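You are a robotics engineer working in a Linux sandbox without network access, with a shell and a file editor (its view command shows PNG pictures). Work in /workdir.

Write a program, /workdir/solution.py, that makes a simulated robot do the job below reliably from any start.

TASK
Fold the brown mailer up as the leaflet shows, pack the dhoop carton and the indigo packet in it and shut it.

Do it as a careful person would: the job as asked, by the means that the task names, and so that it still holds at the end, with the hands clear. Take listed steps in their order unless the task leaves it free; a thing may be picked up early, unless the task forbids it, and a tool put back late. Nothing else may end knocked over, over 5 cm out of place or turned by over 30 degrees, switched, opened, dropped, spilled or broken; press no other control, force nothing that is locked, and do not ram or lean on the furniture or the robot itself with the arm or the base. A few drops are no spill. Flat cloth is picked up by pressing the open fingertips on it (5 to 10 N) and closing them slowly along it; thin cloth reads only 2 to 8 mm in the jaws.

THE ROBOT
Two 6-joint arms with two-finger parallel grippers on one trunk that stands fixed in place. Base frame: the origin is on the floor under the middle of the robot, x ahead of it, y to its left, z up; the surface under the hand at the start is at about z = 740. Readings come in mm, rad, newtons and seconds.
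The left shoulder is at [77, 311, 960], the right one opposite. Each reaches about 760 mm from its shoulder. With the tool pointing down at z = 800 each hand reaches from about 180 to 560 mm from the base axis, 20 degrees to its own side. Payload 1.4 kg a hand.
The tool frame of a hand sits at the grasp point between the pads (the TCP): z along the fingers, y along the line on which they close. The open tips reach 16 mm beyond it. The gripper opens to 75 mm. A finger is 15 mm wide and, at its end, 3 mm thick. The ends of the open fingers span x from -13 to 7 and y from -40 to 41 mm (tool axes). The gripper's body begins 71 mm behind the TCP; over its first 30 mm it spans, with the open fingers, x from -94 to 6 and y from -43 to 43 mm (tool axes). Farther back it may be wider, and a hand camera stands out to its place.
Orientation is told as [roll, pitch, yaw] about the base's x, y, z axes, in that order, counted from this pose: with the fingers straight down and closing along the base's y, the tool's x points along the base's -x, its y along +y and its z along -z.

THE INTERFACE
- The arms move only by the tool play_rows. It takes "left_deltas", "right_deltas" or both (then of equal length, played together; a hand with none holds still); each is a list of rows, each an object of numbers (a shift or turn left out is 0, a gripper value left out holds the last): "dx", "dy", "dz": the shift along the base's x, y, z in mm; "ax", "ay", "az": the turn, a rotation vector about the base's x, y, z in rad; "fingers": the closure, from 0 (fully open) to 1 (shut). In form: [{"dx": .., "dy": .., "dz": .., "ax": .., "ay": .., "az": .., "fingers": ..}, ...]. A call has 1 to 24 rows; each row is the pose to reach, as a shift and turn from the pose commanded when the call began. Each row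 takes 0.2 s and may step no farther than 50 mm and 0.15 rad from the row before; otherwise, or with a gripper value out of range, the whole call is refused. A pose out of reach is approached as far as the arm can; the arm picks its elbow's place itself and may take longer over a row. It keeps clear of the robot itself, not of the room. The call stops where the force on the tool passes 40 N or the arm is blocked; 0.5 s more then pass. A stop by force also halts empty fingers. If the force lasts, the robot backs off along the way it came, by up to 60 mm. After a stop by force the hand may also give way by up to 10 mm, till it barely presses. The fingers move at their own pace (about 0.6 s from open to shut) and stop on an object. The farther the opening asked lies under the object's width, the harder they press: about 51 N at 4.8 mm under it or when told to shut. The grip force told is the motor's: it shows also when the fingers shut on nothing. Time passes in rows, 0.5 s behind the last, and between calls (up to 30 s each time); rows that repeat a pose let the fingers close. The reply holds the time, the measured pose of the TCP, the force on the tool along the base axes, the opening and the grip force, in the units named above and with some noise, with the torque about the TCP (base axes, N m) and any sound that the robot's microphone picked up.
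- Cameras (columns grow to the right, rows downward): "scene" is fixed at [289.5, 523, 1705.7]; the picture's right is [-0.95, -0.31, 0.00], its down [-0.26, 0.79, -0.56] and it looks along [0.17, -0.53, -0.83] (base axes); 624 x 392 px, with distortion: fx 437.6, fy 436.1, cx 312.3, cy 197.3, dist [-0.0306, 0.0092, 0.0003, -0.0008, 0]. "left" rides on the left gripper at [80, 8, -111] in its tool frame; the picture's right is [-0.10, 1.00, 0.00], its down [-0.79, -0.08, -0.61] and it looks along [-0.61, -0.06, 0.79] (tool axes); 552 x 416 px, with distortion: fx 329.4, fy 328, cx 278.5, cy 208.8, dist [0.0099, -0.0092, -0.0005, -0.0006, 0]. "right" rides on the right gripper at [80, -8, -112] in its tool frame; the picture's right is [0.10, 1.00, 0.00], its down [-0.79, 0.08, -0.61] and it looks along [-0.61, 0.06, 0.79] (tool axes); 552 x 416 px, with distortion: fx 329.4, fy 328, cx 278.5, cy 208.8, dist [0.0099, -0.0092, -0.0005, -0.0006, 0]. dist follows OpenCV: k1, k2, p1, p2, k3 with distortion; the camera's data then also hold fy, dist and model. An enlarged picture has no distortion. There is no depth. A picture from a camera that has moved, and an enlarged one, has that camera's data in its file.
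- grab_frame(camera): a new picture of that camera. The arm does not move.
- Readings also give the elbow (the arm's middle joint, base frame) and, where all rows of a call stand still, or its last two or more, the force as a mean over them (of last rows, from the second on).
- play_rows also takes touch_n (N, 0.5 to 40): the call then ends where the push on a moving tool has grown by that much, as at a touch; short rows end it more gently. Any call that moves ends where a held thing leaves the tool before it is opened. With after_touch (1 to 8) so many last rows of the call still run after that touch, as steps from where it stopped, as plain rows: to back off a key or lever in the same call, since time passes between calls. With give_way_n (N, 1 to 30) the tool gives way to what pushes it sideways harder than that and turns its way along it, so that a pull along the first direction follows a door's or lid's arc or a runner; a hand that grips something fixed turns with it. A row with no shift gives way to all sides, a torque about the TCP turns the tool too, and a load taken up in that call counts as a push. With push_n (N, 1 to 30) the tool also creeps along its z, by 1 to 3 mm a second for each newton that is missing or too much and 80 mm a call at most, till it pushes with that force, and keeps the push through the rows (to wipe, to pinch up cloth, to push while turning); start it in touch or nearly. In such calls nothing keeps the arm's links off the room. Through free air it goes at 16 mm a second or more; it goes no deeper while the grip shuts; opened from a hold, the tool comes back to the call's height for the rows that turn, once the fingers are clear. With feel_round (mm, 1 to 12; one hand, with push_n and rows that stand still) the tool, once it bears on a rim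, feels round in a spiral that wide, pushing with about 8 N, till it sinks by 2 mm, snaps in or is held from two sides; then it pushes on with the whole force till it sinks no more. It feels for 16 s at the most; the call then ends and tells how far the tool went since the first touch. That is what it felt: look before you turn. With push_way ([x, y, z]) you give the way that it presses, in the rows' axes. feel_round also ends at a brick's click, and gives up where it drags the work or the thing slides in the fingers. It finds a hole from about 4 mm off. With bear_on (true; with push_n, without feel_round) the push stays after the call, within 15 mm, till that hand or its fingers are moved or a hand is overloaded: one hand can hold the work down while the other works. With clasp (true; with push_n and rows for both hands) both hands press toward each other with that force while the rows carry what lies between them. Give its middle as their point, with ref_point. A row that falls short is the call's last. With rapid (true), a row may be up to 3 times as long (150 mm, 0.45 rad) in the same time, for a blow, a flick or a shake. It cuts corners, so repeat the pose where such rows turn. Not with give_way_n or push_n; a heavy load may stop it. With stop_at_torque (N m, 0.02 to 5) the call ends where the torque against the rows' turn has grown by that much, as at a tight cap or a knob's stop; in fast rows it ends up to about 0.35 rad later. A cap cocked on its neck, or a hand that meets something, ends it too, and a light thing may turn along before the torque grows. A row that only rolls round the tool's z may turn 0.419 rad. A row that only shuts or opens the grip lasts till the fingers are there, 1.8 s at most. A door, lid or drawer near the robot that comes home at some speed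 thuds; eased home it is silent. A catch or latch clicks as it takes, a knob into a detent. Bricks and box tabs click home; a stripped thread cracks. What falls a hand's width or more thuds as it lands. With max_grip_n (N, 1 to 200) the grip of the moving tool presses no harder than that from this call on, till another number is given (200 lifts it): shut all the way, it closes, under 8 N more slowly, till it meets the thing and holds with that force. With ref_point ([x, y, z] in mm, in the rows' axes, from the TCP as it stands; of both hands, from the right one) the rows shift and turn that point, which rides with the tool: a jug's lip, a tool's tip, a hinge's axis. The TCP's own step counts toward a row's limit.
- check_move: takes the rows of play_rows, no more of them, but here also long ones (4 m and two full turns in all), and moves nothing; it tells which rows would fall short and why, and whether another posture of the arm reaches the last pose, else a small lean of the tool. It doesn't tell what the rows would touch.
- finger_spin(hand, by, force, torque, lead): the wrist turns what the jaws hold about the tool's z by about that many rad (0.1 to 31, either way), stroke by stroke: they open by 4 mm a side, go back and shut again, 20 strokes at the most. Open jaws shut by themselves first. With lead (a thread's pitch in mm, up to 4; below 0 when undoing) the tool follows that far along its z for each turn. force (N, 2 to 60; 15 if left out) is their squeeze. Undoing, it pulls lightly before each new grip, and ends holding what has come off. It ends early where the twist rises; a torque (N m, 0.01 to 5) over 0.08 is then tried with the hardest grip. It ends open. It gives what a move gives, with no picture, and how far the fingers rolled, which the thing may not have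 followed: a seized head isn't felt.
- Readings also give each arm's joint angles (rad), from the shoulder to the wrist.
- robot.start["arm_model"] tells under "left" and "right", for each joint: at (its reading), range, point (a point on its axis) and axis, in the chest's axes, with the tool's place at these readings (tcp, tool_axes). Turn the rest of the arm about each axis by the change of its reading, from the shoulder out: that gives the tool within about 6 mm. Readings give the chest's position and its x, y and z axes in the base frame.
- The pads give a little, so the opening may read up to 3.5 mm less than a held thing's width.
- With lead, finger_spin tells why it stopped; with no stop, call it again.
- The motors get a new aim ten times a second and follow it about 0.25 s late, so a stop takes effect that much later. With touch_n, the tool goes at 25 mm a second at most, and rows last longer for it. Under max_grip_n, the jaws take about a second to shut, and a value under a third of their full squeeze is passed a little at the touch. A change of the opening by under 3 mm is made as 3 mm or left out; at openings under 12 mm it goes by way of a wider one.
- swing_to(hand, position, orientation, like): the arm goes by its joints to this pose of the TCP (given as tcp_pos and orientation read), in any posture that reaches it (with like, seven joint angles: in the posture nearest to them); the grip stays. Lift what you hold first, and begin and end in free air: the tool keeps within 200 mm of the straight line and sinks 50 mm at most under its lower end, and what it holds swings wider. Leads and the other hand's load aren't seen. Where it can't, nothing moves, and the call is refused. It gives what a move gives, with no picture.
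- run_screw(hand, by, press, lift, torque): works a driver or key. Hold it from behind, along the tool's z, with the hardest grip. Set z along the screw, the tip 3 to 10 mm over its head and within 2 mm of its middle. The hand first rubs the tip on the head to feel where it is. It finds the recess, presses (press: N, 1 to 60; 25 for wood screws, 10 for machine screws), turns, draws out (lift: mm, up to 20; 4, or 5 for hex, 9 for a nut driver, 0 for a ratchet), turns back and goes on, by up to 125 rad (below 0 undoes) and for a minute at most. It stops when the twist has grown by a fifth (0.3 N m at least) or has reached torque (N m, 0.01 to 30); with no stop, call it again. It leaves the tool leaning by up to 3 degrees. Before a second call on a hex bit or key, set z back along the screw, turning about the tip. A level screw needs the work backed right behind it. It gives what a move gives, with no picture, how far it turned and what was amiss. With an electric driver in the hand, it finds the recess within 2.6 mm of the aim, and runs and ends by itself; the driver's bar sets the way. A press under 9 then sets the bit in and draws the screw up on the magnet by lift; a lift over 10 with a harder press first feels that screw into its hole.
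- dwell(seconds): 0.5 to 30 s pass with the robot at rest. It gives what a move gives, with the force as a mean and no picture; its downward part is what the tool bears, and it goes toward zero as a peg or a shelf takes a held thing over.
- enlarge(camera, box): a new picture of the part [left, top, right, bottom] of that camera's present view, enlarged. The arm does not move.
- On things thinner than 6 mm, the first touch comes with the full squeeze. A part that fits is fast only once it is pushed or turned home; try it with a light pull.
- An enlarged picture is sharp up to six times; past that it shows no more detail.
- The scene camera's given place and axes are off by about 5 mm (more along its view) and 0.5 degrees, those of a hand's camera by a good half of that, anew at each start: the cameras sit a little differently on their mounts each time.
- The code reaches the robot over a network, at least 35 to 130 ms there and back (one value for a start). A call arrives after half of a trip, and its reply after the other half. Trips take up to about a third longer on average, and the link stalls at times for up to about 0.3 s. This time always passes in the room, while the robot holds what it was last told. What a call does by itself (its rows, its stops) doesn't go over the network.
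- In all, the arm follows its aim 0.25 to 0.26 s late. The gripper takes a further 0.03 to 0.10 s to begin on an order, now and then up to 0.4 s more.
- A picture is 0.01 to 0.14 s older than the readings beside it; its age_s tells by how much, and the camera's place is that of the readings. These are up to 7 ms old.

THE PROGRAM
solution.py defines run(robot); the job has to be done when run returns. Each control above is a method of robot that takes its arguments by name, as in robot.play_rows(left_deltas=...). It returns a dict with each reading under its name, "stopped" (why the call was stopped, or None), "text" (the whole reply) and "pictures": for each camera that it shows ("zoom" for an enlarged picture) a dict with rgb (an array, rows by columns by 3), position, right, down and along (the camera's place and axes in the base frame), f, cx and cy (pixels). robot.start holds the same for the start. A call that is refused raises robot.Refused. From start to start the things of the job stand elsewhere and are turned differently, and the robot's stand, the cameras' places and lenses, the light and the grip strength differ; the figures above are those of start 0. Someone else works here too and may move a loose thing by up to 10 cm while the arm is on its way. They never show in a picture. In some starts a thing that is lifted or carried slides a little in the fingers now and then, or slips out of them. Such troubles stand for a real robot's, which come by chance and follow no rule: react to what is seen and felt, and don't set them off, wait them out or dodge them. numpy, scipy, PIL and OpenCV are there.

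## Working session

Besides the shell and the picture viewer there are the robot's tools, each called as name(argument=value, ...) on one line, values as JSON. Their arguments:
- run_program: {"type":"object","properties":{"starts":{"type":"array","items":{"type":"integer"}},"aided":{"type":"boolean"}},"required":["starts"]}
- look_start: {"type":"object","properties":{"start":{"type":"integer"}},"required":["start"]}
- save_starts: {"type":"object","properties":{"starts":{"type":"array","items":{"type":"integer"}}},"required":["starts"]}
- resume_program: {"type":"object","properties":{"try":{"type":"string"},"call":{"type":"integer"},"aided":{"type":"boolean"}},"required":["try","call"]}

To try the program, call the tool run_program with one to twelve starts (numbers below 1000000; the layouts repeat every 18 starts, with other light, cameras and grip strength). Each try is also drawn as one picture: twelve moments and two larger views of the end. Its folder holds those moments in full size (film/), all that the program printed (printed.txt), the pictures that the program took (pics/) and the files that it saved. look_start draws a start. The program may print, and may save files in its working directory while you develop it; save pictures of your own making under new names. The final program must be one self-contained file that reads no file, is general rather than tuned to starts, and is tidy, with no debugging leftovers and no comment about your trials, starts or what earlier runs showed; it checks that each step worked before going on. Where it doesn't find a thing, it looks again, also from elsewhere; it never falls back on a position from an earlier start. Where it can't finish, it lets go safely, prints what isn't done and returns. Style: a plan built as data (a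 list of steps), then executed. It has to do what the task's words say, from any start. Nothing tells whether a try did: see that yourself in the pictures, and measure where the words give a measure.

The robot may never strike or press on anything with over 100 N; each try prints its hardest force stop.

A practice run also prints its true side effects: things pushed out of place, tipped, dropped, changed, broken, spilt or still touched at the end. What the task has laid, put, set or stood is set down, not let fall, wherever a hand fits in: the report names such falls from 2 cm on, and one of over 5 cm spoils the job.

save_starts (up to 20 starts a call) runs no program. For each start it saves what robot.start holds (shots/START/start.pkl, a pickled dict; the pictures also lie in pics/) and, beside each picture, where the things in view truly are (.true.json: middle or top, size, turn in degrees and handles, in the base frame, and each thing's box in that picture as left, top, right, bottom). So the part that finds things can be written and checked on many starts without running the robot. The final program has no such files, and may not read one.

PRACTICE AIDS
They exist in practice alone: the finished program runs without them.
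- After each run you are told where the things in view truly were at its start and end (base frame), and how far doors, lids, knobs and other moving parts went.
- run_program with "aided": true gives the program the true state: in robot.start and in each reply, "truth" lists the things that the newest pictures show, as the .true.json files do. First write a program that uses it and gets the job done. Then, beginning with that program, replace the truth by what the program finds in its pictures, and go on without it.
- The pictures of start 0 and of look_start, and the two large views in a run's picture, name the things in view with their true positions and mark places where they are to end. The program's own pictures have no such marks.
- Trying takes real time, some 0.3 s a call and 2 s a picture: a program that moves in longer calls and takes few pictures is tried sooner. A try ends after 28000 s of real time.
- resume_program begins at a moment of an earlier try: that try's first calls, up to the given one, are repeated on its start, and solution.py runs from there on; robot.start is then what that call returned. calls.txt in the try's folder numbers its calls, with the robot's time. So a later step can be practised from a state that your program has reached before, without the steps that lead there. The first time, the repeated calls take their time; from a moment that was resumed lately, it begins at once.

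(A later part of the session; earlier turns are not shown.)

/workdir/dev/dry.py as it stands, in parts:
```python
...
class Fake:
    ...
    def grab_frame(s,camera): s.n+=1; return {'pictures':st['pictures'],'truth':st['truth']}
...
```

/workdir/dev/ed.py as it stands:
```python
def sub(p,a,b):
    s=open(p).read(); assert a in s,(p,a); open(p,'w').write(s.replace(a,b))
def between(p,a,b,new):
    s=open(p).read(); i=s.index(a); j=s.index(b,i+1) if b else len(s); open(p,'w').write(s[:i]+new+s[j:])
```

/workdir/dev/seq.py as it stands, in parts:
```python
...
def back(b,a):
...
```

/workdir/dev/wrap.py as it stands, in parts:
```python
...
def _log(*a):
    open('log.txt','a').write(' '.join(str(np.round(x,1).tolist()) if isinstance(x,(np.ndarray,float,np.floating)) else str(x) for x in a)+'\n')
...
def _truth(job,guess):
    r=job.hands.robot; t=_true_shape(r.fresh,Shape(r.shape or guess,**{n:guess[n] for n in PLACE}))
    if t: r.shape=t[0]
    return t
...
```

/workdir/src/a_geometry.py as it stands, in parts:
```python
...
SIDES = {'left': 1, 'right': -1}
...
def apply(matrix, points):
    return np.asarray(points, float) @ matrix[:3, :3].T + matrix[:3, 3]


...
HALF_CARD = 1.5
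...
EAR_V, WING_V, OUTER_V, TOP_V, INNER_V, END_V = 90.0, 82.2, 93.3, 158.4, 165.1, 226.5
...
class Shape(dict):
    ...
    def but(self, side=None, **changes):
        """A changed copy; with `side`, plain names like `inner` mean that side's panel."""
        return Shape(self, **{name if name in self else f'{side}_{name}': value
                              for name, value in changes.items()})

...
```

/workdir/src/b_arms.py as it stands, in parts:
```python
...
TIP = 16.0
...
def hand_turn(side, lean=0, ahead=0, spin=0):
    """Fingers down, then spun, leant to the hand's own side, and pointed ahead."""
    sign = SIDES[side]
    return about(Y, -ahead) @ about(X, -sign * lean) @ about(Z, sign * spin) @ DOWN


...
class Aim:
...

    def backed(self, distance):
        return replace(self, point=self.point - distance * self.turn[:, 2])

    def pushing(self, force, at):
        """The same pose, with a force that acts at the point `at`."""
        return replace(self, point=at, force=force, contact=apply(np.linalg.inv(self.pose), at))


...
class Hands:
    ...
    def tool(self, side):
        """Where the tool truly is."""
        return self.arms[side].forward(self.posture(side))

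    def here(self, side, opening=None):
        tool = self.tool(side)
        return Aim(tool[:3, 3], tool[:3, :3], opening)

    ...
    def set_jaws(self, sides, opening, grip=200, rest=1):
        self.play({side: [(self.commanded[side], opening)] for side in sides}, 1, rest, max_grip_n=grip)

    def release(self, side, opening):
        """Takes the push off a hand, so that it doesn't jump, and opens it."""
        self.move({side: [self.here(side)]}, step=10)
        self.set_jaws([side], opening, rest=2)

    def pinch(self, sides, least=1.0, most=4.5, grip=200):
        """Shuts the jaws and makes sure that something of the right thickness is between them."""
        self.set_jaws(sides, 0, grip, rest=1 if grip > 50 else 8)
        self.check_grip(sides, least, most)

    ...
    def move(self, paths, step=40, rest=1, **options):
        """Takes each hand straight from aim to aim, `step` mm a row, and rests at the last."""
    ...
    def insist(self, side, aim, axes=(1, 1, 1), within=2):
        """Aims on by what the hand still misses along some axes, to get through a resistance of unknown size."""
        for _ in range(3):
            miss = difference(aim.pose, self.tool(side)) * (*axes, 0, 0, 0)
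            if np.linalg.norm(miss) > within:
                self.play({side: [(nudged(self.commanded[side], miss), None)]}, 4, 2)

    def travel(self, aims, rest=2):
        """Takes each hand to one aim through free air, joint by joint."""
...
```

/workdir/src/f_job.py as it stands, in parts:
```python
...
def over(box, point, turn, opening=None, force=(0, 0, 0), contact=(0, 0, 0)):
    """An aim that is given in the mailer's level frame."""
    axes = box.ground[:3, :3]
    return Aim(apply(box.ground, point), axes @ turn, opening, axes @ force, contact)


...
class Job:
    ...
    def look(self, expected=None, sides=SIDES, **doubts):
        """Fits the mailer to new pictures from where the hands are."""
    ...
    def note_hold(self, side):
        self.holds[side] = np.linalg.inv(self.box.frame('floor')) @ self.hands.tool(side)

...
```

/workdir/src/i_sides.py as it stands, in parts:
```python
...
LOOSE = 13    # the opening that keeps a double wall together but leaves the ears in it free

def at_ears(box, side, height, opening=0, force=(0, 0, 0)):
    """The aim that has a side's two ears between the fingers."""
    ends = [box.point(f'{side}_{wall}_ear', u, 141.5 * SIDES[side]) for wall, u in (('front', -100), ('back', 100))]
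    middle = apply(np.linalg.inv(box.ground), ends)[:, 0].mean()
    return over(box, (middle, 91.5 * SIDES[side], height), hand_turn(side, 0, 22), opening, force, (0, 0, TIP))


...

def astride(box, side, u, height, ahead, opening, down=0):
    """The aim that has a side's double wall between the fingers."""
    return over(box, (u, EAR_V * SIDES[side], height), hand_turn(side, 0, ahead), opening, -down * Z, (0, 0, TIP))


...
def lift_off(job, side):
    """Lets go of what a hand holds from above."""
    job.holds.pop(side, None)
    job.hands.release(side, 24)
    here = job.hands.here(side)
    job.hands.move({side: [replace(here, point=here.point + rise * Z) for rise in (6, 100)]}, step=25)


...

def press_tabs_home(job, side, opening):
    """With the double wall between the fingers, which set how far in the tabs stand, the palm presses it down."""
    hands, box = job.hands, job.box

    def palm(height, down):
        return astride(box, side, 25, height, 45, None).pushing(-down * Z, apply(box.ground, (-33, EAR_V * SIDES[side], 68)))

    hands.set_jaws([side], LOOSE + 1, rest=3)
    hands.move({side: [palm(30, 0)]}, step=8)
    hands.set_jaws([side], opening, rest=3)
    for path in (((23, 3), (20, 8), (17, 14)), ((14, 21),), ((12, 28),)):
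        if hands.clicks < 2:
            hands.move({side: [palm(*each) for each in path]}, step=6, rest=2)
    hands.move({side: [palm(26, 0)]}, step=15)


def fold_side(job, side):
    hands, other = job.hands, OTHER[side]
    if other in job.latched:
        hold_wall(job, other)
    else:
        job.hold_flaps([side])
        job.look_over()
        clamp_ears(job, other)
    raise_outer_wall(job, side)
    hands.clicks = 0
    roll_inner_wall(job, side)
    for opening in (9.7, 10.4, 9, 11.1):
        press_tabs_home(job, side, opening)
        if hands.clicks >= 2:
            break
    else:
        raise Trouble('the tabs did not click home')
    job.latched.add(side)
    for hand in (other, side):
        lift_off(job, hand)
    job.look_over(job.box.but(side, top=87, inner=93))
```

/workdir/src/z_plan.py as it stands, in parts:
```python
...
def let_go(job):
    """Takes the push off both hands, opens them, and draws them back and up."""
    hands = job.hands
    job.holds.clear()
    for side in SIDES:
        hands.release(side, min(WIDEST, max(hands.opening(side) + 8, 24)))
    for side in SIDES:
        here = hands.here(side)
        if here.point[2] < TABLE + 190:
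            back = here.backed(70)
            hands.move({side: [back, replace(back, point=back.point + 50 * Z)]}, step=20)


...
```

```bash
cd /workdir; ./sm 073 181 224 | sed -E 's/ L=-[0-9]+//; s/ [lr](fe|be)=[0-9]+//g' | cut -c1-170; grep -h "look.*draw_ears\|look.*fold_side q" runs/0{57,58,59,60,61,62}*/log.txt | cut -c1-130 | head -20
```

```text
183 fold_side r [-36,-85,192] e [1,2,-2] F [-1,1,-1] w74.5 g0 | 391,3,0 y1.9 p0 r-0 F=83 B=79 lt=4 li=62
look 185 fold_side q0.87 n645 err[0.2 1.3 1.2] 391,3,0 y1.9 p0 r-0 F=83 B=79(+3) lt=4(-4) li=62(-3)(+3)
187 clamp_ear r [2,-93,108] e [0,-1,-2] F [-2,-1,0] w25.6 g0 | 391,3,-0 y2.0 p-0 r-0 F=83 lt=4 li=61 ri=35
189 clamp_ear r [2,-91,71] e [0,1,1] F [0,0,1] w25.6 g0 | 391,3,0 y1.9 p0 r-0 F=83 B=79 lt=4 li=61 ri=35
191 draw_ears r [2,-90,13] e [0,1,3] F [0,0,2] w25.6 g0 | 391,3,0 y1.9 p0 r-0 F=83 B=79 lt=4 li=61 ri=35
193 insist r [3,-90,10] e [0,3,3] F [0,0,0] w25.6 g0 | 391,3,-0 y1.9 p-0 r-0 F=83 B=79 lt=4 li=61 ri=35
195 draw_ears r [2,-92,8] e [-1,1,1] F [0,1,1] w2.1 g58 | 391,3,0 y1.9 p0 r-0 F=83 B=79 lt=4 li=61 ri=35
197 draw_ears r [-1,-93,3] e [40,14,22] F [2,0,8] w3.1 g7 | 391,3,-0 y1.9 p-0 r0 F=86 B=82 lt=4 li=61 ri=35
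look 199 clamp_ears/draw_ears_down q0.60 n254 err[-1.3 1.2 0.7] 391,3,-0 y1.9 p-0 r0 F=86 B=82(+4)(-5) lt=4(-4) li=61(-3)(+3)(+4) ri=35(+5)
201 draw_ears r [1,-93,3] e [39,15,22] F [1,0,9] w2.5 g25 | 391,3,-0 y1.9 p-0 r0 F=86 B=82 lt=4 li=61 ri=35
203 raise_out l [2,92,101] e [0,17,13] F [-2,3,5] w2.1 g58 | 391,3,-0 y1.7 p-0 r0 F=86 B=82 lo=83 li=24 ri=35
207 raise_out l [4,154,79] e [3,5,0] F [5,-2,-1] w2.1 g58 | 391,3,-0 y1.5 p-0 r0 F=86 B=82 lo=41 li=38 ri=35
209 raise_out l [2,152,77] e [0,3,-1] F [2,-1,-1] w52.3 g0 | 391,3,-0 y1.5 p-0 r0 F=86 B=82 lo=41 li=36 ri=35
211 raise_out l [-5,162,129] e [-2,1,-3] F [-1,0,0] w52.3 g0 | 391,3,-0 y1.5 p-0 r0 F=86 B=82 lo=41 li=36 ri=35
213 raise_out l [-26,95,195] e [1,3,0] F [-2,0,-1] w75.0 g0 | 391,3,-0 y1.5 p-0 r0 F=86 B=82 li=36 ri=35
look 215 fold_side/raise_outer_wall q0.78 n379 err[-2.9 2.0 0.6] 391,3,-0 y1.5 p-0 r0 F=86 B=82(+4) li=36(-3) ri=35(+4)
217 roll_inne l [-8,219,139] e [0,-1,-1] F [6,1,0] w52.1 g0 | 392,3,-0 y1.5 p0 r0 F=86 B=82 lo=41 li=36 ri=35
219 roll_inne l [-8,177,41] e [-3,1,-2] F [5,1,-3] w52.1 g0 | 391,3,-0 y1.6 p0 r0 F=86 B=82 lo=41 li=36 ri=35
221 roll_inne l [-7,113,66] e [-1,2,-3] F [-3,2,0] w52.1 g0 | 391,3,0 y1.6 p0 r0 F=86 B=82 li=36 ri=35
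223 roll_inne l [-8,107,62] e [9,2,13] F [0,4,6] w52.1 g0 | 391,3,-0 y1.6 p0 r0 F=86 B=82 lo=91 lt=12 li=57 ri=35
 look 164 fold_side q0.86 n556 err[0.4 1.5 1.1] 388,-3,-0 y2.3 p-0 r-0 F=76 B=76 L=-38(+9) lfe=86 lbe=86 lt=7(-7) li=58(+9) rfe=86
 look 172 clamp_ears/draw_ears_down q0.73 n268 err[-0.3 2.5 0.8] 388,-2,-0 y2.4 p-0 r0 F=79 B=77 lfe=86(-4) lbe=86 lt=7(-7) li=58(
 look 202 fold_side q0.62 n220 err[0.3 1.1 1.2] 389,-1,0 y1.9 p0 r-0 F=81 B=80(-3) lfe=90(-5) lbe=90 lo=90(+5) lt=57(+6) li=123(-1
 look 209 fold_side/draw_ears_down q0.68 n224 err[-1.6 2.8 1.4] 389,-0,0 y1.9 p0 r0 F=81 B=81(-3) lfe=90(-4) lbe=90 lo=90(+7) lt=5
 look 256 fold_side q0.80 n611 err[0.5 0.4 1.0] 390,1,-0 y1.3 p0 r0 F=88 L=-38(+12) lfe=90(+3) lbe=90(+5) lo=90 lt=90 li=89(+10) r
 look 310 fold_side q0.84 n688 err[1.6 2.8 1.2] 391,-1,-0 y1.2 p0 r0 L=-38(+9) lfe=90(+3) lbe=90(+4) lo=90 lt=87 li=92 rfe=90(+4) 
 look 164 fold_side q0.86 n557 err[0.4 1.5 1.1] 388,-3,-0 y2.3 p-0 r-0 F=76 B=76 L=-38(+9) lfe=86 lbe=86 lt=7(-7) li=58(+9) rfe=86
 look 175 clamp_ears/draw_ears_down q0.76 n214 err[-0.6 1.8 0.9] 388,-2,-0 y2.3 p0 r0 F=90 B=88 lfe=86 lbe=86(+4) lt=7(-7) li=58(+
 look 185 clamp_ears/draw_ears_down q0.71 n214 err[-0.1 2.5 0.7] 388,-3,-0 y2.3 p-0 r-0 F=89 B=81 lfe=86(-3) lbe=86 lt=7(-7) li=58
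 look 223 fold_side/draw_ears_down q0.82 n162 err[1.1 2.3 0.6] 387,-5,1 y1.3 p-0 r1 F=91 B=89 lfe=90(-3) lo=90 lt=60(+4) li=114 rf
 look 243 fold_side/draw_ears_down q0.73 n76 err[-0.5 1.5 0.8] 381,-1,3 y1.6 p-0 r2 F=91(+5) B=89 L=-38(+12) lfe=90 lo=90 lt=62(+3
 look 273 fold_side/draw_ears_down q0.72 n72 err[-1.3 1.1 1.1] 376,1,2 y0.9 p0 r1 F=91 B=89 L=-38(+12) lfe=90(-4) lo=90 lt=62(+4) 
 look 289 fold_side q0.86 n631 err[0.2 3.9 0.9] 377,-1,-0 y0.0 p-0 r0 F=91 L=-38(+12) lbe=90 lo=90 lt=90 li=89 rfe=86 rbe=86 ri=34
 look 164 fold_side q0.86 n557 err[0.4 1.6 1.1] 388,-3,-0 y2.3 p-0 r-0 F=76 B=76 L=-38(+9) lfe=86 lbe=86 lt=7(-7) li=58(+9) rfe=86
 look 174 clamp_ears/draw_ears_down q0.72 n238 err[0.1 1.7 0.8] 388,-2,-0 y2.3 p-0 r0 F=90 B=84 lfe=86(-3) lbe=86(+5) lt=7(-7) li=
 look 214 fold_side q0.87 n786 err[0.6 4.8 0.7] 389,-3,-0 y2.2 p-0 r0 F=89 L=-38 lfe=90(-4) lbe=90 lo=90 lt=90 li=89 rfe=87 rbe=86
 look 201 fold_side q0.88 n665 err[3.6 -14.0 -1.8] 389,-8,-0 y3.6 p0 r0 F=83 B=80 L=-39(+4) lfe=86 lbe=87 lt=6(-6) li=59(+8) rfe=8
 look 209 clamp_ears/draw_ears_down q0.72 n272 err[2.3 -11.9 -2.3] 389,-8,-0 y3.6 p0 r-0 F=86 B=83(+4) lfe=86 lbe=87 lt=6(-6) li=5
 look 248 fold_side q0.86 n782 err[4.7 -10.9 -2.2] 387,-6,-0 y3.9 p-0 r0 F=87 L=-39 lfe=90(-3) lbe=90 lo=90 lt=82(+5) li=97(-6) rf
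 look 294 fold_side q0.88 n685 err[6.2 -13.0 -1.6] 386,-5,-0 y3.5 p0 r-0 L=-39(-3) lfe=90(-4) lbe=90 lo=90 lt=81(+3) li=98(-4) rfe
```

```bash
cd /workdir
cat > dev/x4.py <<'E'
def _fb(job):
    job.hands.robot.grab_frame(camera='scene'); s=_truth(job,job.box)[0]; h=job.hands
    return '%s F%.1f B%.1f'%(apply(np.linalg.inv(s.ground)@h.tool('right'),(0,0,TIP))[[0,2]].round(1).tolist(),s['front'],s['back'])
def draw_ears_down(job,side,goal,loosen=()):
    hands,box=job.hands,job.box
    def at(u,h,ahead,opening=0,force=(0,0,0)): return over(box,(u,91.5*SIDES[side],h),hand_turn(side,0,ahead),opening,force,(0,0,TIP))
    for u,h,ahead,du in ((2,22,22,0),(-2,22,22,0),(6,22,22,0),(2,22,22,-4),(6,22,35,0),(10,22,35,0),(2,16,22,-3),(5,28,22,0)):
        out=[]; start=at(u,h,ahead,26); hands.move({side:[start]},step=20,rest=2); hands.insist(side,start)
        hands.set_jaws([side],2.2,grip=6,rest=8); out.append(_fb(job)+' g%.0f'%hands.readings[side+'_grip_force'])
        end=at(u+du,3,ahead,None,(0,0,-8)); hands.move({side:[end]},step=5,rest=2); hands.insist(side,end); out.append(_fb(job))
        end=at(u+du,7,ahead,None,(0,0,2)); hands.move({side:[end]},step=5,rest=2); hands.insist(side,end,within=1); out.append(_fb(job))
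        hands.set_jaws([side],0,grip=30,rest=3); out.append(_fb(job))
        hands.release(side,26); _log((u,h,ahead,du),' | '.join(out))
    raise _Stop
E
./b "runs/073:left side@189" +dev/x4.py
```

```text
resume runs/073_start5 188 fold the left side wall
```

resume_program(try="runs/073_start5", call=188, aided=true)

```text
start 5: the program ran to its end; ended at 577 s after 111 calls; force stops 3, the hardest at 42 N; side effects: order box right front ear is still touched; order box left inner is still touched; order box right back ear is still touched; picture: runs/074_start5/film.png
truly, at the start (base frame, mm): brown mailer middle [393.0, 37.0, 741.0], turned -84.0 degrees; dhoop carton middle [391.0, 367.0, 749.0], turned 173.0 degrees; brown mailer inside top [397.0, 37.0, 743.0], turned -84.0 degrees; indigo packet middle [427.0, -303.0, 751.0], turned -109.0 degrees; brown mailer left wall top middle [376.0, 198.0, 741.0], turned to 0.0 degrees (shut 90.0, open 0.0); brown mailer left inner wall middle [373.0, 233.0, 741.0], turned to 0.0 degrees (shut 90.0, open 0.0); brown mailer left outer wall middle [380.0, 162.0, 741.0], turned to -0.0 degrees (shut 90.0, open 0.0); brown mailer left front ear middle [294.0, 142.0, 741.0], turned to -0.0 degrees (shut 90.0, open 0.0); brown mailer right front ear middle [317.0, -86.0, 741.0], turned to -0.0 degrees (shut 90.0, open 0.0); brown mailer left back ear middle [468.0, 160.0, 741.0], turned to 0.0 degrees (shut 90.0, open 0.0); brown mailer front wall middle [304.0, 28.0, 741.0], turned to 0.0 degrees (shut 90.0, open 0.0); brown mailer right outer wall middle [406.0, -88.0, 741.0], turned to -0.0 degrees (shut 90.0, open 0.0); brown mailer right wall top middle [409.0, -124.0, 741.0],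 turned to 0.0 degrees (shut 90.0, open 0.0); brown mailer right inner wall middle [413.0, -159.0, 741.0], turned to 0.0 degrees (shut 90.0, open 0.0); brown mailer back wall middle [481.0, 46.0, 741.0], turned to -0.0 degrees (shut 90.0, open 0.0); brown mailer left lid wing middle [558.0, 161.0, 741.0], turned to 0.0 degrees (shut 90.0, open 0.0)
truly, at the end (base frame, mm): brown mailer middle [393.0, -20.0, 742.0], turned -87.0 degrees; dhoop carton middle [391.0, 367.0, 749.0], turned 173.0 degrees; brown mailer inside top [397.0, -20.0, 744.0], turned -87.0 degrees; brown mailer left inner wall middle [383.0, 157.0, 773.0], turned to 62.1 degrees (shut 90.0, open 0.0); brown mailer right front ear middle [363.0, -111.0, 777.0], turned to 91.5 degrees (shut 90.0, open 0.0); brown mailer right back ear middle [435.0, -108.0, 778.0], turned to 88.5 degrees (shut 90.0, open 0.0); brown mailer left wall top middle [384.0, 142.0, 742.0], turned to 6.3 degrees (shut 90.0, open 0.0); brown mailer right outer wall middle [399.0, -146.0, 744.0], turned to 0.4 degrees (shut 90.0, open 0.0); brown mailer left outer wall middle [386.0, 106.0, 742.0], turned to 0.8 degrees (shut 90.0, open 0.0); brown mailer right wall top middle [401.0, -181.0, 744.0], turned to 0.8 degrees (shut 90.0, open 0.0); brown mailer left front ear middle [353.0, 70.0, 775.0], turned to 86.1 degrees (shut 90.0, open 0.0); brown mailer left back ear middle [426.0, 74.0, 777.0], turned to 86.3 degrees (shut 90.0, open 0.0); brown mailer front wall middle [333.0, -23.0, 775.0], turned to 83.7 degrees (shut 90.0, open 0.0); brown mailer right inner wall middle [403.0, -210.0, 763.0], turned to 34.7 degrees (shut 90.0, open 0.0); brown mailer back wall middle [455.0, -16.0, 774.0], turned to 79.3 degrees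 (shut 90.0, open 0.0); brown mailer right lid wing middle [508.0, -119.0, 843.0], turned to -0.3 degrees (shut 90.0, open 0.0)
truly, parts that move: brown mailer left wall top turns from 90 (shut) to 0 (open) degrees: 0 at the start, 0 to 6.3 on the way, 6.3 at the end; brown mailer left inner wall turns from 90 (shut) to 0 (open) degrees: 0 at the start, 0 to 64.5 on the way, 62.1 at the end; brown mailer left outer wall turns from 90 (shut) to 0 (open) degrees: -0 at the start, -1.1 to 2.7 on the way, 0.8 at the end; brown mailer left front ear turns from 90 (shut) to 0 (open) degrees: -0 at the start, -0 to 86.4 on the way, 86.1 at the end; brown mailer right front ear turns from 90 (shut) to 0 (open) degrees: -0 at the start, -0 to 108.6 on the way, 91.5 at the end; brown mailer left back ear turns from 90 (shut) to 0 (open) degrees: 0 at the start, 0 to 86.6 on the way, 86.3 at the end; brown mailer front wall turns from 90 (shut) to 0 (open) degrees: 0 at the start, 0 to 91.9 on the way, 83.7 at the end; brown mailer right outer wall turns from 90 (shut) to 0 (open) degrees: -0 at the start, -0 to 0.8 on the way, 0.4 at the end
```

```bash
cd /workdir; ./lg | cut -c1-200
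```

```text
### runs/074_start5
== fold the left side wall call 181 t=398 real 0
-- live after call 188
  >> 198 draw_ears_down/play_once stopped in row 15 (right hand): the held thing left the tool; the commanded pose is now the measured one
(2, 22, 22, 0) [4.0, 20.4] F83.1 B79.1 g58 | [3.9, 1.7] F91.2 B89.0 | [4.3, 7.4] F84.0 B80.9 | [4.3, 7.2] F83.9 B80.9
  >> 214 insist/play_once stopped in row 5 (right hand): the force on the tool passed its limit at 42 N (the readings are from after the stop); the commanded pose is now the measured one
!! fold the left side wall: stopped in row 5 (right hand): the force on the tool passed its limit at 42 N (the readings are from after the stop); the commanded pose is now the measured one
 look 223 take_stock q0.86 n728 err[-1.3 2.8 1.0] 390,-3,-0 y2.8 p-0 r0 F=83 L=-38 lfe=86 lbe=87 lo=0(+3) li=36 rfe=87 rbe=86 ri=35(-9)
 look 229 fold_side q0.87 n623 err[-0.0 1.9 1.0] 392,-4,-0 y2.7 p0 r0 F=83 B=76 lfe=86 lbe=86 lw=-1(-3) lt=4(-4) li=64(+3) rfe=87 rbe=86 ri=35(-10)
(2, 22, 22, 0) [5.0, 24.5] F82.7 B76.1 g4 | [2.5, 2.8] F91.9 B92.4 | [3.2, 6.3] F91.0 B91.5 | [3.2, 6.4] F90.9 B91.4
  >> 251 draw_ears_down/play_once stopped in row 6 (right hand): the held thing left the tool; the commanded pose is now the measured one
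  >> 256 insist/play_once stopped in row 4 (right hand): the force on the tool passed its limit at 40 N (the readings are from after the stop); the commanded pose is now the measured one
!! fold the left side wall: stopped in row 4 (right hand): the force on the tool passed its limit at 40 N (the readings are from after the stop); the commanded pose is now the measured one
 look 265 take_stock q0.81 n751 err[-1.3 1.9 1.1] 391,-14,-0 y2.9 p-0 r0 F=83 L=-38 lfe=86 lbe=86 lw=-1 lo=0(+4) li=36 rfe=87 rbe=86 ri=35(-15)
 look 271 fold_side q0.85 n607 err[0.0 2.3 1.1] 393,-17,-0 y2.9 p0 r0 F=82 B=76 lfe=86 lbe=86 lw=-1 lt=5(-5) li=64(+4) rfe=87 rbe=86 ri=35(-18)
(2, 22, 22, 0) [3.5, 23.1] F82.4 B75.8 g4 | [2.7, 2.8] F89.4 B90.1 | [3.7, 5.6] F89.0 B89.8 | [3.5, 6.4] F88.9 B89.7
  >> 299 insist/play_once stopped in row 2 (right hand): the force on the tool passed its limit at 42 N (the readings are from after the stop); the commanded pose is now the measured one
!! fold the left side wall: stopped in row 2 (right hand): the force on the tool passed its limit at 42 N (the readings are from after the stop); the commanded pose is now the measured one
!! Not done: fold the left side wall; fold the right side wall; pack the dhoop carton; pack the indigo packet; fold the wings; shut the lid
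end real 354
```

```bash
cd /workdir; cat > dev/x4.py <<'E'
def _fb(job):
    job.hands.robot.grab_frame(camera='scene'); s=_truth(job,job.box)[0]; h=job.hands
    return '%.0f,%.1f F%.1f B%.1f g%.0f f%.0f'%(*apply(np.linalg.inv(s.ground)@h.tool('right'),(0,0,TIP))[[0,2]],s['front'],s['back'],h.readings['right_grip_force'],h.readings['right_ft_force'][2])
def draw_ears_down(job,side,goal,loosen=()):
    hands,box=job.hands,job.box
    def at(u,h,ahead,opening=None,force=(0,0,0)): return over(box,(u,91.5*SIDES[side],h),hand_turn(side,0,ahead),opening,force,(0,0,TIP))
    for u,h,w,g in ((2,24,0,5),(-2,24,0,5),(6,24,0,5),(2,24,0,3),(2,24,2.5,200),(-2,24,2.5,200),(2,24,2.8,200),(2,24,0,4)):
        out=[]; start=at(u,h,22,14); hands.move({side:[start]},step=20,rest=2); hands.insist(side,start)
        hands.set_jaws([side],w,grip=g,rest=8); out.append('g%.0f'%hands.readings[side+'_grip_force']); hands.set_jaws([side],None,grip=g,rest=6); out.append(_fb(job))
        end=at(u,3,22,None,(0,0,-10)); hands.move({side:[end]},step=5,rest=2); out.append(_fb(job))
        end=at(u,5,22,None); hands.move({side:[end]},step=5,rest=2); out.append(_fb(job))
        hands.set_jaws([side],0,grip=30,rest=3); out.append(_fb(job))
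        end=at(u,8,22,None); hands.move({side:[end]},step=5,rest=2); out.append(_fb(job))
        hands.release(side,14); _log((u,h,w,g),' | '.join(out))
    raise _Stop
E
./b "runs/073:left side@189" +dev/x4.py
```

```text
resume runs/073_start5 188 fold the left side wall
```

resume_program(try="runs/073_start5", call=188)

```text
start 5: the program ran to its end; ended at 413 s after 5 calls; force stops 0; side effects: order box right front ear is still touched; order box right back ear is still touched; order box left inner is still touched; picture: runs/075_start5/film.png
truly, at the start (base frame, mm): brown mailer middle [393.0, 37.0, 741.0], turned -84.0 degrees; dhoop carton middle [391.0, 367.0, 749.0], turned 173.0 degrees; brown mailer inside top [397.0, 37.0, 743.0], turned -84.0 degrees; indigo packet middle [427.0, -303.0, 751.0], turned -109.0 degrees; brown mailer left wall top middle [376.0, 198.0, 741.0], turned to 0.0 degrees (shut 90.0, open 0.0); brown mailer left inner wall middle [373.0, 233.0, 741.0], turned to 0.0 degrees (shut 90.0, open 0.0); brown mailer left outer wall middle [380.0, 162.0, 741.0], turned to -0.0 degrees (shut 90.0, open 0.0); brown mailer left front ear middle [294.0, 142.0, 741.0], turned to -0.0 degrees (shut 90.0, open 0.0); brown mailer right front ear middle [317.0, -86.0, 741.0], turned to -0.0 degrees (shut 90.0, open 0.0); brown mailer left back ear middle [468.0, 160.0, 741.0], turned to 0.0 degrees (shut 90.0, open 0.0); brown mailer front wall middle [304.0, 28.0, 741.0], turned to 0.0 degrees (shut 90.0, open 0.0); brown mailer right outer wall middle [406.0, -88.0, 741.0], turned to -0.0 degrees (shut 90.0, open 0.0); brown mailer right wall top middle [409.0, -124.0, 741.0], turned to 0.0 degrees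 (shut 90.0, open 0.0); brown mailer right inner wall middle [413.0, -159.0, 741.0], turned to 0.0 degrees (shut 90.0, open 0.0); brown mailer back wall middle [481.0, 46.0, 741.0], turned to -0.0 degrees (shut 90.0, open 0.0); brown mailer left lid wing middle [558.0, 161.0, 741.0], turned to 0.0 degrees (shut 90.0, open 0.0)
truly, at the end (base frame, mm): brown mailer middle [391.0, 3.0, 741.0], turned -88.0 degrees; dhoop carton middle [391.0, 367.0, 749.0], turned 173.0 degrees; brown mailer inside top [395.0, 3.0, 743.0], turned -88.0 degrees; brown mailer left inner wall middle [385.0, 181.0, 771.0], turned to 61.4 degrees (shut 90.0, open 0.0); brown mailer right front ear middle [359.0, -90.0, 775.0], turned to 84.8 degrees (shut 90.0, open 0.0); brown mailer right back ear middle [432.0, -88.0, 777.0], turned to 85.0 degrees (shut 90.0, open 0.0); brown mailer left wall top middle [385.0, 165.0, 742.0], turned to 3.6 degrees (shut 90.0, open 0.0); brown mailer right outer wall middle [395.0, -123.0, 742.0], turned to 0.8 degrees (shut 90.0, open 0.0); brown mailer left outer wall middle [386.0, 129.0, 741.0], turned to -0.0 degrees (shut 90.0, open 0.0); brown mailer right wall top middle [397.0, -159.0, 743.0], turned to 1.3 degrees (shut 90.0, open 0.0); brown mailer right inner wall middle [398.0, -187.0, 762.0], turned to 35.4 degrees (shut 90.0, open 0.0); brown mailer left front ear middle [352.0, 93.0, 775.0], turned to 86.4 degrees (shut 90.0, open 0.0); brown mailer left back ear middle [425.0, 96.0, 777.0], turned to 86.6 degrees (shut 90.0, open 0.0); brown mailer front wall middle [331.0, 1.0, 773.0], turned to 83.1 degrees (shut 90.0, open 0.0); brown mailer back wall middle [454.0, 5.0, 774.0], turned to 79.0 degrees (shut 90.0, open 0.0); brown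 mailer right lid wing middle [505.0, -99.0, 842.0], turned to -0.3 degrees (shut 90.0, open 0.0)
truly, parts that move: brown mailer left wall top turns from 90 (shut) to 0 (open) degrees: 0 at the start, 0 to 3.6 on the way, 3.6 at the end; brown mailer left inner wall turns from 90 (shut) to 0 (open) degrees: 0 at the start, 0 to 61.4 on the way, 61.4 at the end; brown mailer left outer wall turns from 90 (shut) to 0 (open) degrees: -0 at the start, -0 to -0 on the way, -0 at the end; brown mailer left front ear turns from 90 (shut) to 0 (open) degrees: -0 at the start, -0 to 86.4 on the way, 86.4 at the end; brown mailer right front ear turns from 90 (shut) to 0 (open) degrees: -0 at the start, -0 to 86.8 on the way, 84.8 at the end; brown mailer left back ear turns from 90 (shut) to 0 (open) degrees: 0 at the start, 0 to 86.6 on the way, 86.6 at the end; brown mailer front wall turns from 90 (shut) to 0 (open) degrees: 0 at the start, 0 to 83.1 on the way, 83.1 at the end; brown mailer right outer wall turns from 90 (shut) to 0 (open) degrees: -0 at the start, -0 to 0.8 on the way, 0.8 at the end
CRASH
```

resume_program(try="runs/073_start5", call=188, aided=true)

```text
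start 5: the program ran to its end; ended at 560 s after 121 calls; force stops 0; side effects: order box left inner is still touched; picture: runs/076_start5/film.png
truly, at the start (base frame, mm): brown mailer middle [393.0, 37.0, 741.0], turned -84.0 degrees; dhoop carton middle [391.0, 367.0, 749.0], turned 173.0 degrees; brown mailer inside top [397.0, 37.0, 743.0], turned -84.0 degrees; indigo packet middle [427.0, -303.0, 751.0], turned -109.0 degrees; brown mailer left wall top middle [376.0, 198.0, 741.0], turned to 0.0 degrees (shut 90.0, open 0.0); brown mailer left inner wall middle [373.0, 233.0, 741.0], turned to 0.0 degrees (shut 90.0, open 0.0); brown mailer left outer wall middle [380.0, 162.0, 741.0], turned to -0.0 degrees (shut 90.0, open 0.0); brown mailer left front ear middle [294.0, 142.0, 741.0], turned to -0.0 degrees (shut 90.0, open 0.0); brown mailer right front ear middle [317.0, -86.0, 741.0], turned to -0.0 degrees (shut 90.0, open 0.0); brown mailer left back ear middle [468.0, 160.0, 741.0], turned to 0.0 degrees (shut 90.0, open 0.0); brown mailer front wall middle [304.0, 28.0, 741.0], turned to 0.0 degrees (shut 90.0, open 0.0); brown mailer right outer wall middle [406.0, -88.0, 741.0], turned to -0.0 degrees (shut 90.0, open 0.0); brown mailer right wall top middle [409.0, -124.0, 741.0], turned to 0.0 degrees (shut 90.0, open 0.0); brown mailer right inner wall middle [413.0, -159.0, 741.0], turned to 0.0 degrees (shut 90.0, open 0.0); brown mailer back wall middle [481.0, 46.0, 741.0], turned to -0.0 degrees (shut 90.0, open 0.0); brown mailer left lid wing middle [558.0, 161.0, 741.0], turned to 0.0 degrees (shut 90.0, open 0.0)
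truly, at the end (base frame, mm): brown mailer middle [391.0, 1.0, 741.0], turned -88.0 degrees; dhoop carton middle [391.0, 367.0, 749.0], turned 173.0 degrees; brown mailer inside top [395.0, 1.0, 743.0], turned -88.0 degrees; brown mailer left inner wall middle [385.0, 179.0, 771.0], turned to 59.7 degrees (shut 90.0, open 0.0); brown mailer right front ear middle [359.0, -92.0, 775.0], turned to 86.5 degrees (shut 90.0, open 0.0); brown mailer right back ear middle [438.0, -90.0, 779.0], turned to 84.9 degrees (shut 90.0, open 0.0); brown mailer right outer wall middle [396.0, -125.0, 742.0], turned to 0.1 degrees (shut 90.0, open 0.0); brown mailer left wall top middle [385.0, 162.0, 742.0], turned to 4.7 degrees (shut 90.0, open 0.0); brown mailer left outer wall middle [387.0, 127.0, 742.0], turned to 0.3 degrees (shut 90.0, open 0.0); brown mailer right wall top middle [397.0, -161.0, 742.0], turned to 1.1 degrees (shut 90.0, open 0.0); brown mailer right inner wall middle [398.0, -190.0, 761.0], turned to 35.1 degrees (shut 90.0, open 0.0); brown mailer left front ear middle [353.0, 91.0, 775.0], turned to 86.4 degrees (shut 90.0, open 0.0); brown mailer left back ear middle [431.0, 94.0, 779.0], turned to 86.6 degrees (shut 90.0, open 0.0); brown mailer front wall middle [331.0, -2.0, 773.0], turned to 83.1 degrees (shut 90.0, open 0.0); brown mailer back wall middle [458.0, 3.0, 772.0], turned to 71.0 degrees (shut 90.0, open 0.0); brown mailer right lid wing middle [519.0, -101.0, 833.0], turned to -0.3 degrees (shut 90.0, open 0.0)
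truly, parts that move: brown mailer left wall top turns from 90 (shut) to 0 (open) degrees: 0 at the start, 0 to 4.8 on the way, 4.7 at the end; brown mailer left inner wall turns from 90 (shut) to 0 (open) degrees: 0 at the start, 0 to 61.4 on the way, 59.7 at the end; brown mailer left outer wall turns from 90 (shut) to 0 (open) degrees: -0 at the start, -0.7 to 0.5 on the way, 0.3 at the end; brown mailer left front ear turns from 90 (shut) to 0 (open) degrees: -0 at the start, -0 to 86.4 on the way, 86.4 at the end; brown mailer right front ear turns from 90 (shut) to 0 (open) degrees: -0 at the start, -0 to 89.7 on the way, 86.5 at the end; brown mailer left back ear turns from 90 (shut) to 0 (open) degrees: 0 at the start, 0 to 86.6 on the way, 86.6 at the end; brown mailer front wall turns from 90 (shut) to 0 (open) degrees: 0 at the start, 0 to 92.4 on the way, 83.1 at the end; brown mailer right outer wall turns from 90 (shut) to 0 (open) degrees: -0 at the start, -0 to 0.8 on the way, 0.1 at the end
```

```bash
cd /workdir; ./lg | cut -c1-200 | head -24
```

```text
### runs/076_start5
== fold the left side wall call 181 t=398 real 0
-- live after call 188
(2, 24, 0, 5) g9 | 4,22.3 F83.1 B79.0 g9 f0 | 2,3.0 F92.4 B91.5 g6 f10 | 3,5.2 F91.9 B91.1 g5 f1 | 4,4.7 F91.7 B90.8 g28 f-1 | 4,4.9 F91.7 B90.8 g28 f0
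(-2, 24, 0, 5) g4 | 1,24.3 F83.1 B79.4 g4 f1 | 2,3.5 F92.4 B80.4 g5 f9 | 4,4.4 F92.2 B80.3 g5 f-1 | 4,4.5 F92.2 B80.3 g30 f-1 | 4,4.6 F92.1 B80.3 g29 f-2
(6, 24, 0, 5) g9 | 10,24.6 F83.1 B79.3 g9 f-1 | 6,3.1 F92.4 B92.3 g7 f11 | 7,4.4 F92.3 B92.2 g7 f1 | 7,4.5 F92.3 B92.2 g27 f1 | 7,4.6 F92.3 B92.2 g27 f0
(2, 24, 0, 3) g4 | 5,23.9 F83.1 B79.4 g4 f1 | 3,3.2 F92.3 B92.0 g6 f10 | 4,4.6 F92.1 B91.7 g5 f1 | 4,4.6 F92.0 B91.7 g26 f-0 | 4,4.9 F92.0 B91.6 g26 f-1
(2, 24, 2.5, 200) g0 | 7,25.2 F83.1 B78.5 g0 f-0 | 1,3.3 F92.4 B92.4 g7 f10 | 3,4.9 F92.1 B92.1 g6 f1 | 3,5.0 F91.8 B91.8 g29 f0 | 3,5.2 F91.8 B91.8 g29 f1
(-2, 24, 2.5, 200) g4 | -1,23.7 F83.0 B79.2 g4 f0 | 1,6.7 F92.4 B71.8 g4 f11 | 2,6.4 F92.2 B70.8 g3 f1 | 1,6.8 F92.2 B70.7 g29 f-0 | 1,7.2 F92.2 B70.7 g30 f-1
  >> 286 draw_ears_down/play_once stopped in row 10 (right hand): the held thing left the tool; the commanded pose is now the measured one
(2, 24, 2.8, 200) g4 | 3,24.4 F83.1 B70.7 g4 f-1 | 3,12.5 F92.1 B71.3 g5 f16 | 4,13.6 F91.8 B71.1 g4 f6 | 4,13.9 F91.7 B71.1 g29 f6 | 4,14.0 F91.7 B71.1 g30 f2
(2, 24, 0, 4) g7 | 4,23.9 F83.0 B71.1 g7 f0 | 5,16.9 F88.2 B71.4 g6 f20 | 6,17.9 F88.4 B71.5 g7 f8 | 6,17.9 F88.4 B71.5 g26 f8 | 6,18.1 F88.4 B71.4 g26 f6
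stopped
end real 375
```

```bash
cd /workdir
python3 - <<'E'
import sys; sys.path.insert(0,'dev')
from ed import *
between('src/i_sides.py','def at_ears','def astride','''def at_ears(box, side, u, height, ahead, opening=None, down=0):
    """The aim that has a side's two ears between the fingers, which slant across the gap between them."""
    return over(box, (u, 91.5 * SIDES[side], height), hand_turn(side, 0, ahead), opening, -down * Z, (0, 0, TIP))


def draw_ears_down(job, side, loosen=()):
    """Pinches a side's two ears lightly and draws them down to the floor, which stands the front and back walls up.
    They then go back a little, out of the inner wall's way. A hand in `loosen` lets the ears go once they are pinched."""
    hands, box = job.hands, job.box
    start = at_ears(box, side, 9.5, 22, 33, 22)
    hands.move({side: [start]}, step=20, rest=2)
    hands.insist(side, start)
    hands.pinch([side], grip=4)
    for hand in loosen:
        hands.set_jaws([hand], LOOSE, rest=3)
    hands.move({side: [at_ears(box, side, 7, 2 * HALF_CARD, 22, down=11)]}, step=5, rest=2)
    hands.move({side: [hands.here(side)]}, step=5, rest=2)
    raised = hands.here(side).shifted(3.2 * Z)
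    hands.move({side: [replace(raised, force=Z)]}, step=2, rest=2)
    hands.insist(side, raised, Z, within=0.6)
    hands.set_jaws([side], 0, grip=30, rest=3)
    job.look(box.but(front=88, back=88), front=5, back=5)
    job.note_hold(side)


def clamp_ears(job, side):
    job.hands.travel({side: at_ears(job.box, side, 0, 110, 28, 22)})
    job.hands.move({side: [at_ears(job.box, side, 5, 70, 30)]}, rest=0)
    draw_ears_down(job, side)


''')
between('src/i_sides.py','def press_tabs_home','def fold_side','''def press_tabs_home(job, side):
    """Pinched lightly, the double wall has its tabs over their slots, and the palm presses them in."""
    hands, box = job.hands, job.box

    def press(*path):
        top = apply(box.ground, (-33, EAR_V * SIDES[side], 68))
        hands.move({side: [astride(box, side, 25, height, 45, None).pushing(-down * Z, top) for height, down in path]},
                   step=8, rest=2)

    hands.set_jaws([side], 0, grip=5, rest=4)
    press((30, 0))
    press((23, 3), (20, 8), (17, 14))
    press((14, 21))
    if hands.clicks < 2:
        hands.set_jaws([side], LOOSE, rest=3)
        press((12, 27))
    press((24, 0))


''')
between('src/i_sides.py','    for opening in (9.7','        if hands.clicks >= 2','''    for attempt in range(4):
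        if attempt:
            hands.set_jaws([side], 0)
        if attempt == 2 and other not in job.latched:
            hands.release(other, 22)
            draw_ears_down(job, other, loosen=[side])
            hands.set_jaws([side], 0)
        press_tabs_home(job, side)
''')
sub('src/b_arms.py','''    def backed(self, distance):
        return replace(self, point=self.point - distance * self.turn[:, 2])
''','''    def shifted(self, shift):
        return replace(self, point=self.point + shift)

    def backed(self, distance):
        return self.shifted(-distance * self.turn[:, 2])
''')
sub('src/b_arms.py','rest=1 if grip > 50 else 8)','rest=1 if grip > 50 else 8 if grip > 7 else 14)')
sub('src/i_sides.py',"[replace(here, point=here.point + rise * Z) for rise in (6, 100)]","[here.shifted(rise * Z) for rise in (6, 100)]")
sub('src/z_plan.py',"[back, replace(back, point=back.point + 50 * Z)]","[back, back.shifted(50 * Z)]")
E
./b "runs/062_start5:left side" spy=2 moves=1 tabs=1 stop="pack"
```

```text
resume runs/062_start5 181 fold the left side wall
```

resume_program(try="runs/062_start5", call=181, aided=true)

```text
start 5: the program ran to its end; ended at 594 s after 196 calls; force stops 0; side effects: none; picture: runs/077_start5/film.png
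truly, at the start (base frame, mm): brown mailer middle [393.0, 37.0, 741.0], turned -84.0 degrees; dhoop carton middle [391.0, 367.0, 749.0], turned 173.0 degrees; brown mailer inside top [397.0, 37.0, 743.0], turned -84.0 degrees; indigo packet middle [427.0, -303.0, 751.0], turned -109.0 degrees; brown mailer left wall top middle [376.0, 198.0, 741.0], turned to 0.0 degrees (shut 90.0, open 0.0); brown mailer left inner wall middle [373.0, 233.0, 741.0], turned to 0.0 degrees (shut 90.0, open 0.0); brown mailer left outer wall middle [380.0, 162.0, 741.0], turned to -0.0 degrees (shut 90.0, open 0.0); brown mailer left front ear middle [294.0, 142.0, 741.0], turned to -0.0 degrees (shut 90.0, open 0.0); brown mailer right front ear middle [317.0, -86.0, 741.0], turned to -0.0 degrees (shut 90.0, open 0.0); brown mailer left back ear middle [468.0, 160.0, 741.0], turned to 0.0 degrees (shut 90.0, open 0.0); brown mailer front wall middle [304.0, 28.0, 741.0], turned to 0.0 degrees (shut 90.0, open 0.0); brown mailer right outer wall middle [406.0, -88.0, 741.0], turned to -0.0 degrees (shut 90.0, open 0.0); brown mailer right wall top middle [409.0, -124.0, 741.0], turned to 0.0 degrees (shut 90.0, open 0.0); brown mailer right inner wall middle [413.0, -159.0, 741.0], turned to 0.0 degrees (shut 90.0, open 0.0); brown mailer back wall middle [481.0, 46.0, 741.0], turned to -0.0 degrees (shut 90.0, open 0.0); brown mailer left lid wing middle [558.0, 161.0, 741.0], turned to 0.0 degrees (shut 90.0, open 0.0)
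truly, at the end (base frame, mm): brown mailer middle [409.0, 2.0, 741.0], turned -87.0 degrees; dhoop carton middle [391.0, 367.0, 749.0], turned 173.0 degrees; brown mailer inside top [413.0, 2.0, 743.0], turned -87.0 degrees; indigo packet middle [487.0, -363.0, 751.0], turned -108.0 degrees; brown mailer left wall top middle [405.0, 92.0, 807.0], turned to 80.0 degrees (shut 90.0, open 0.0); brown mailer right wall top middle [413.0, -88.0, 807.0], turned to 88.8 degrees (shut 90.0, open 0.0); brown mailer left lid wing middle [496.0, 112.0, 849.0], turned to -1.3 degrees (shut 90.0, open 0.0); brown mailer right lid wing middle [506.0, -99.0, 850.0], turned to -0.3 degrees (shut 90.0, open 0.0); brown mailer left inner wall middle [405.0, 88.0, 776.0], turned to 99.3 degrees (shut 90.0, open 0.0); brown mailer left front ear middle [373.0, 91.0, 773.0], turned to 89.5 degrees (shut 90.0, open 0.0); brown mailer left outer wall middle [405.0, 95.0, 774.0], turned to 89.6 degrees (shut 90.0, open 0.0); brown mailer right front ear middle [382.0, -89.0, 773.0], turned to 89.5 degrees (shut 90.0, open 0.0); brown mailer right inner wall middle [413.0, -84.0, 775.0], turned to 90.6 degrees (shut 90.0, open 0.0); brown mailer right outer wall middle [414.0, -91.0, 774.0], turned to 89.6 degrees (shut 90.0, open 0.0); brown mailer lid middle [500.0, 6.0, 850.0], turned to -37.6 degrees (shut 90.0, open 0.0); brown mailer right back ear middle [445.0, -86.0, 773.0], turned to 89.5 degrees (shut 90.0, open 0.0)
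truly, parts that move: brown mailer left wall top turns from 90 (shut) to 0 (open) degrees: 0 at the start, 0 to 82 on the way, 80 at the end; brown mailer left inner wall turns from 90 (shut) to 0 (open) degrees: 0 at the start, 0 to 106.5 on the way, 99.3 at the end; brown mailer left outer wall turns from 90 (shut) to 0 (open) degrees: -0 at the start, -0.7 to 90.4 on the way, 89.6 at the end; brown mailer left front ear turns from 90 (shut) to 0 (open) degrees: -0 at the start, -0 to 90 on the way, 89.5 at the end; brown mailer right front ear turns from 90 (shut) to 0 (open) degrees: -0 at the start, -0 to 92.2 on the way, 89.5 at the end; brown mailer left back ear turns from 90 (shut) to 0 (open) degrees: 0 at the start, 0 to 90 on the way, 89.5 at the end; brown mailer front wall turns from 90 (shut) to 0 (open) degrees: 0 at the start, 0 to 92.4 on the way, 89.3 at the end; brown mailer right outer wall turns from 90 (shut) to 0 (open) degrees: -0 at the start, -0 to 90.4 on the way, 89.6 at the end
```

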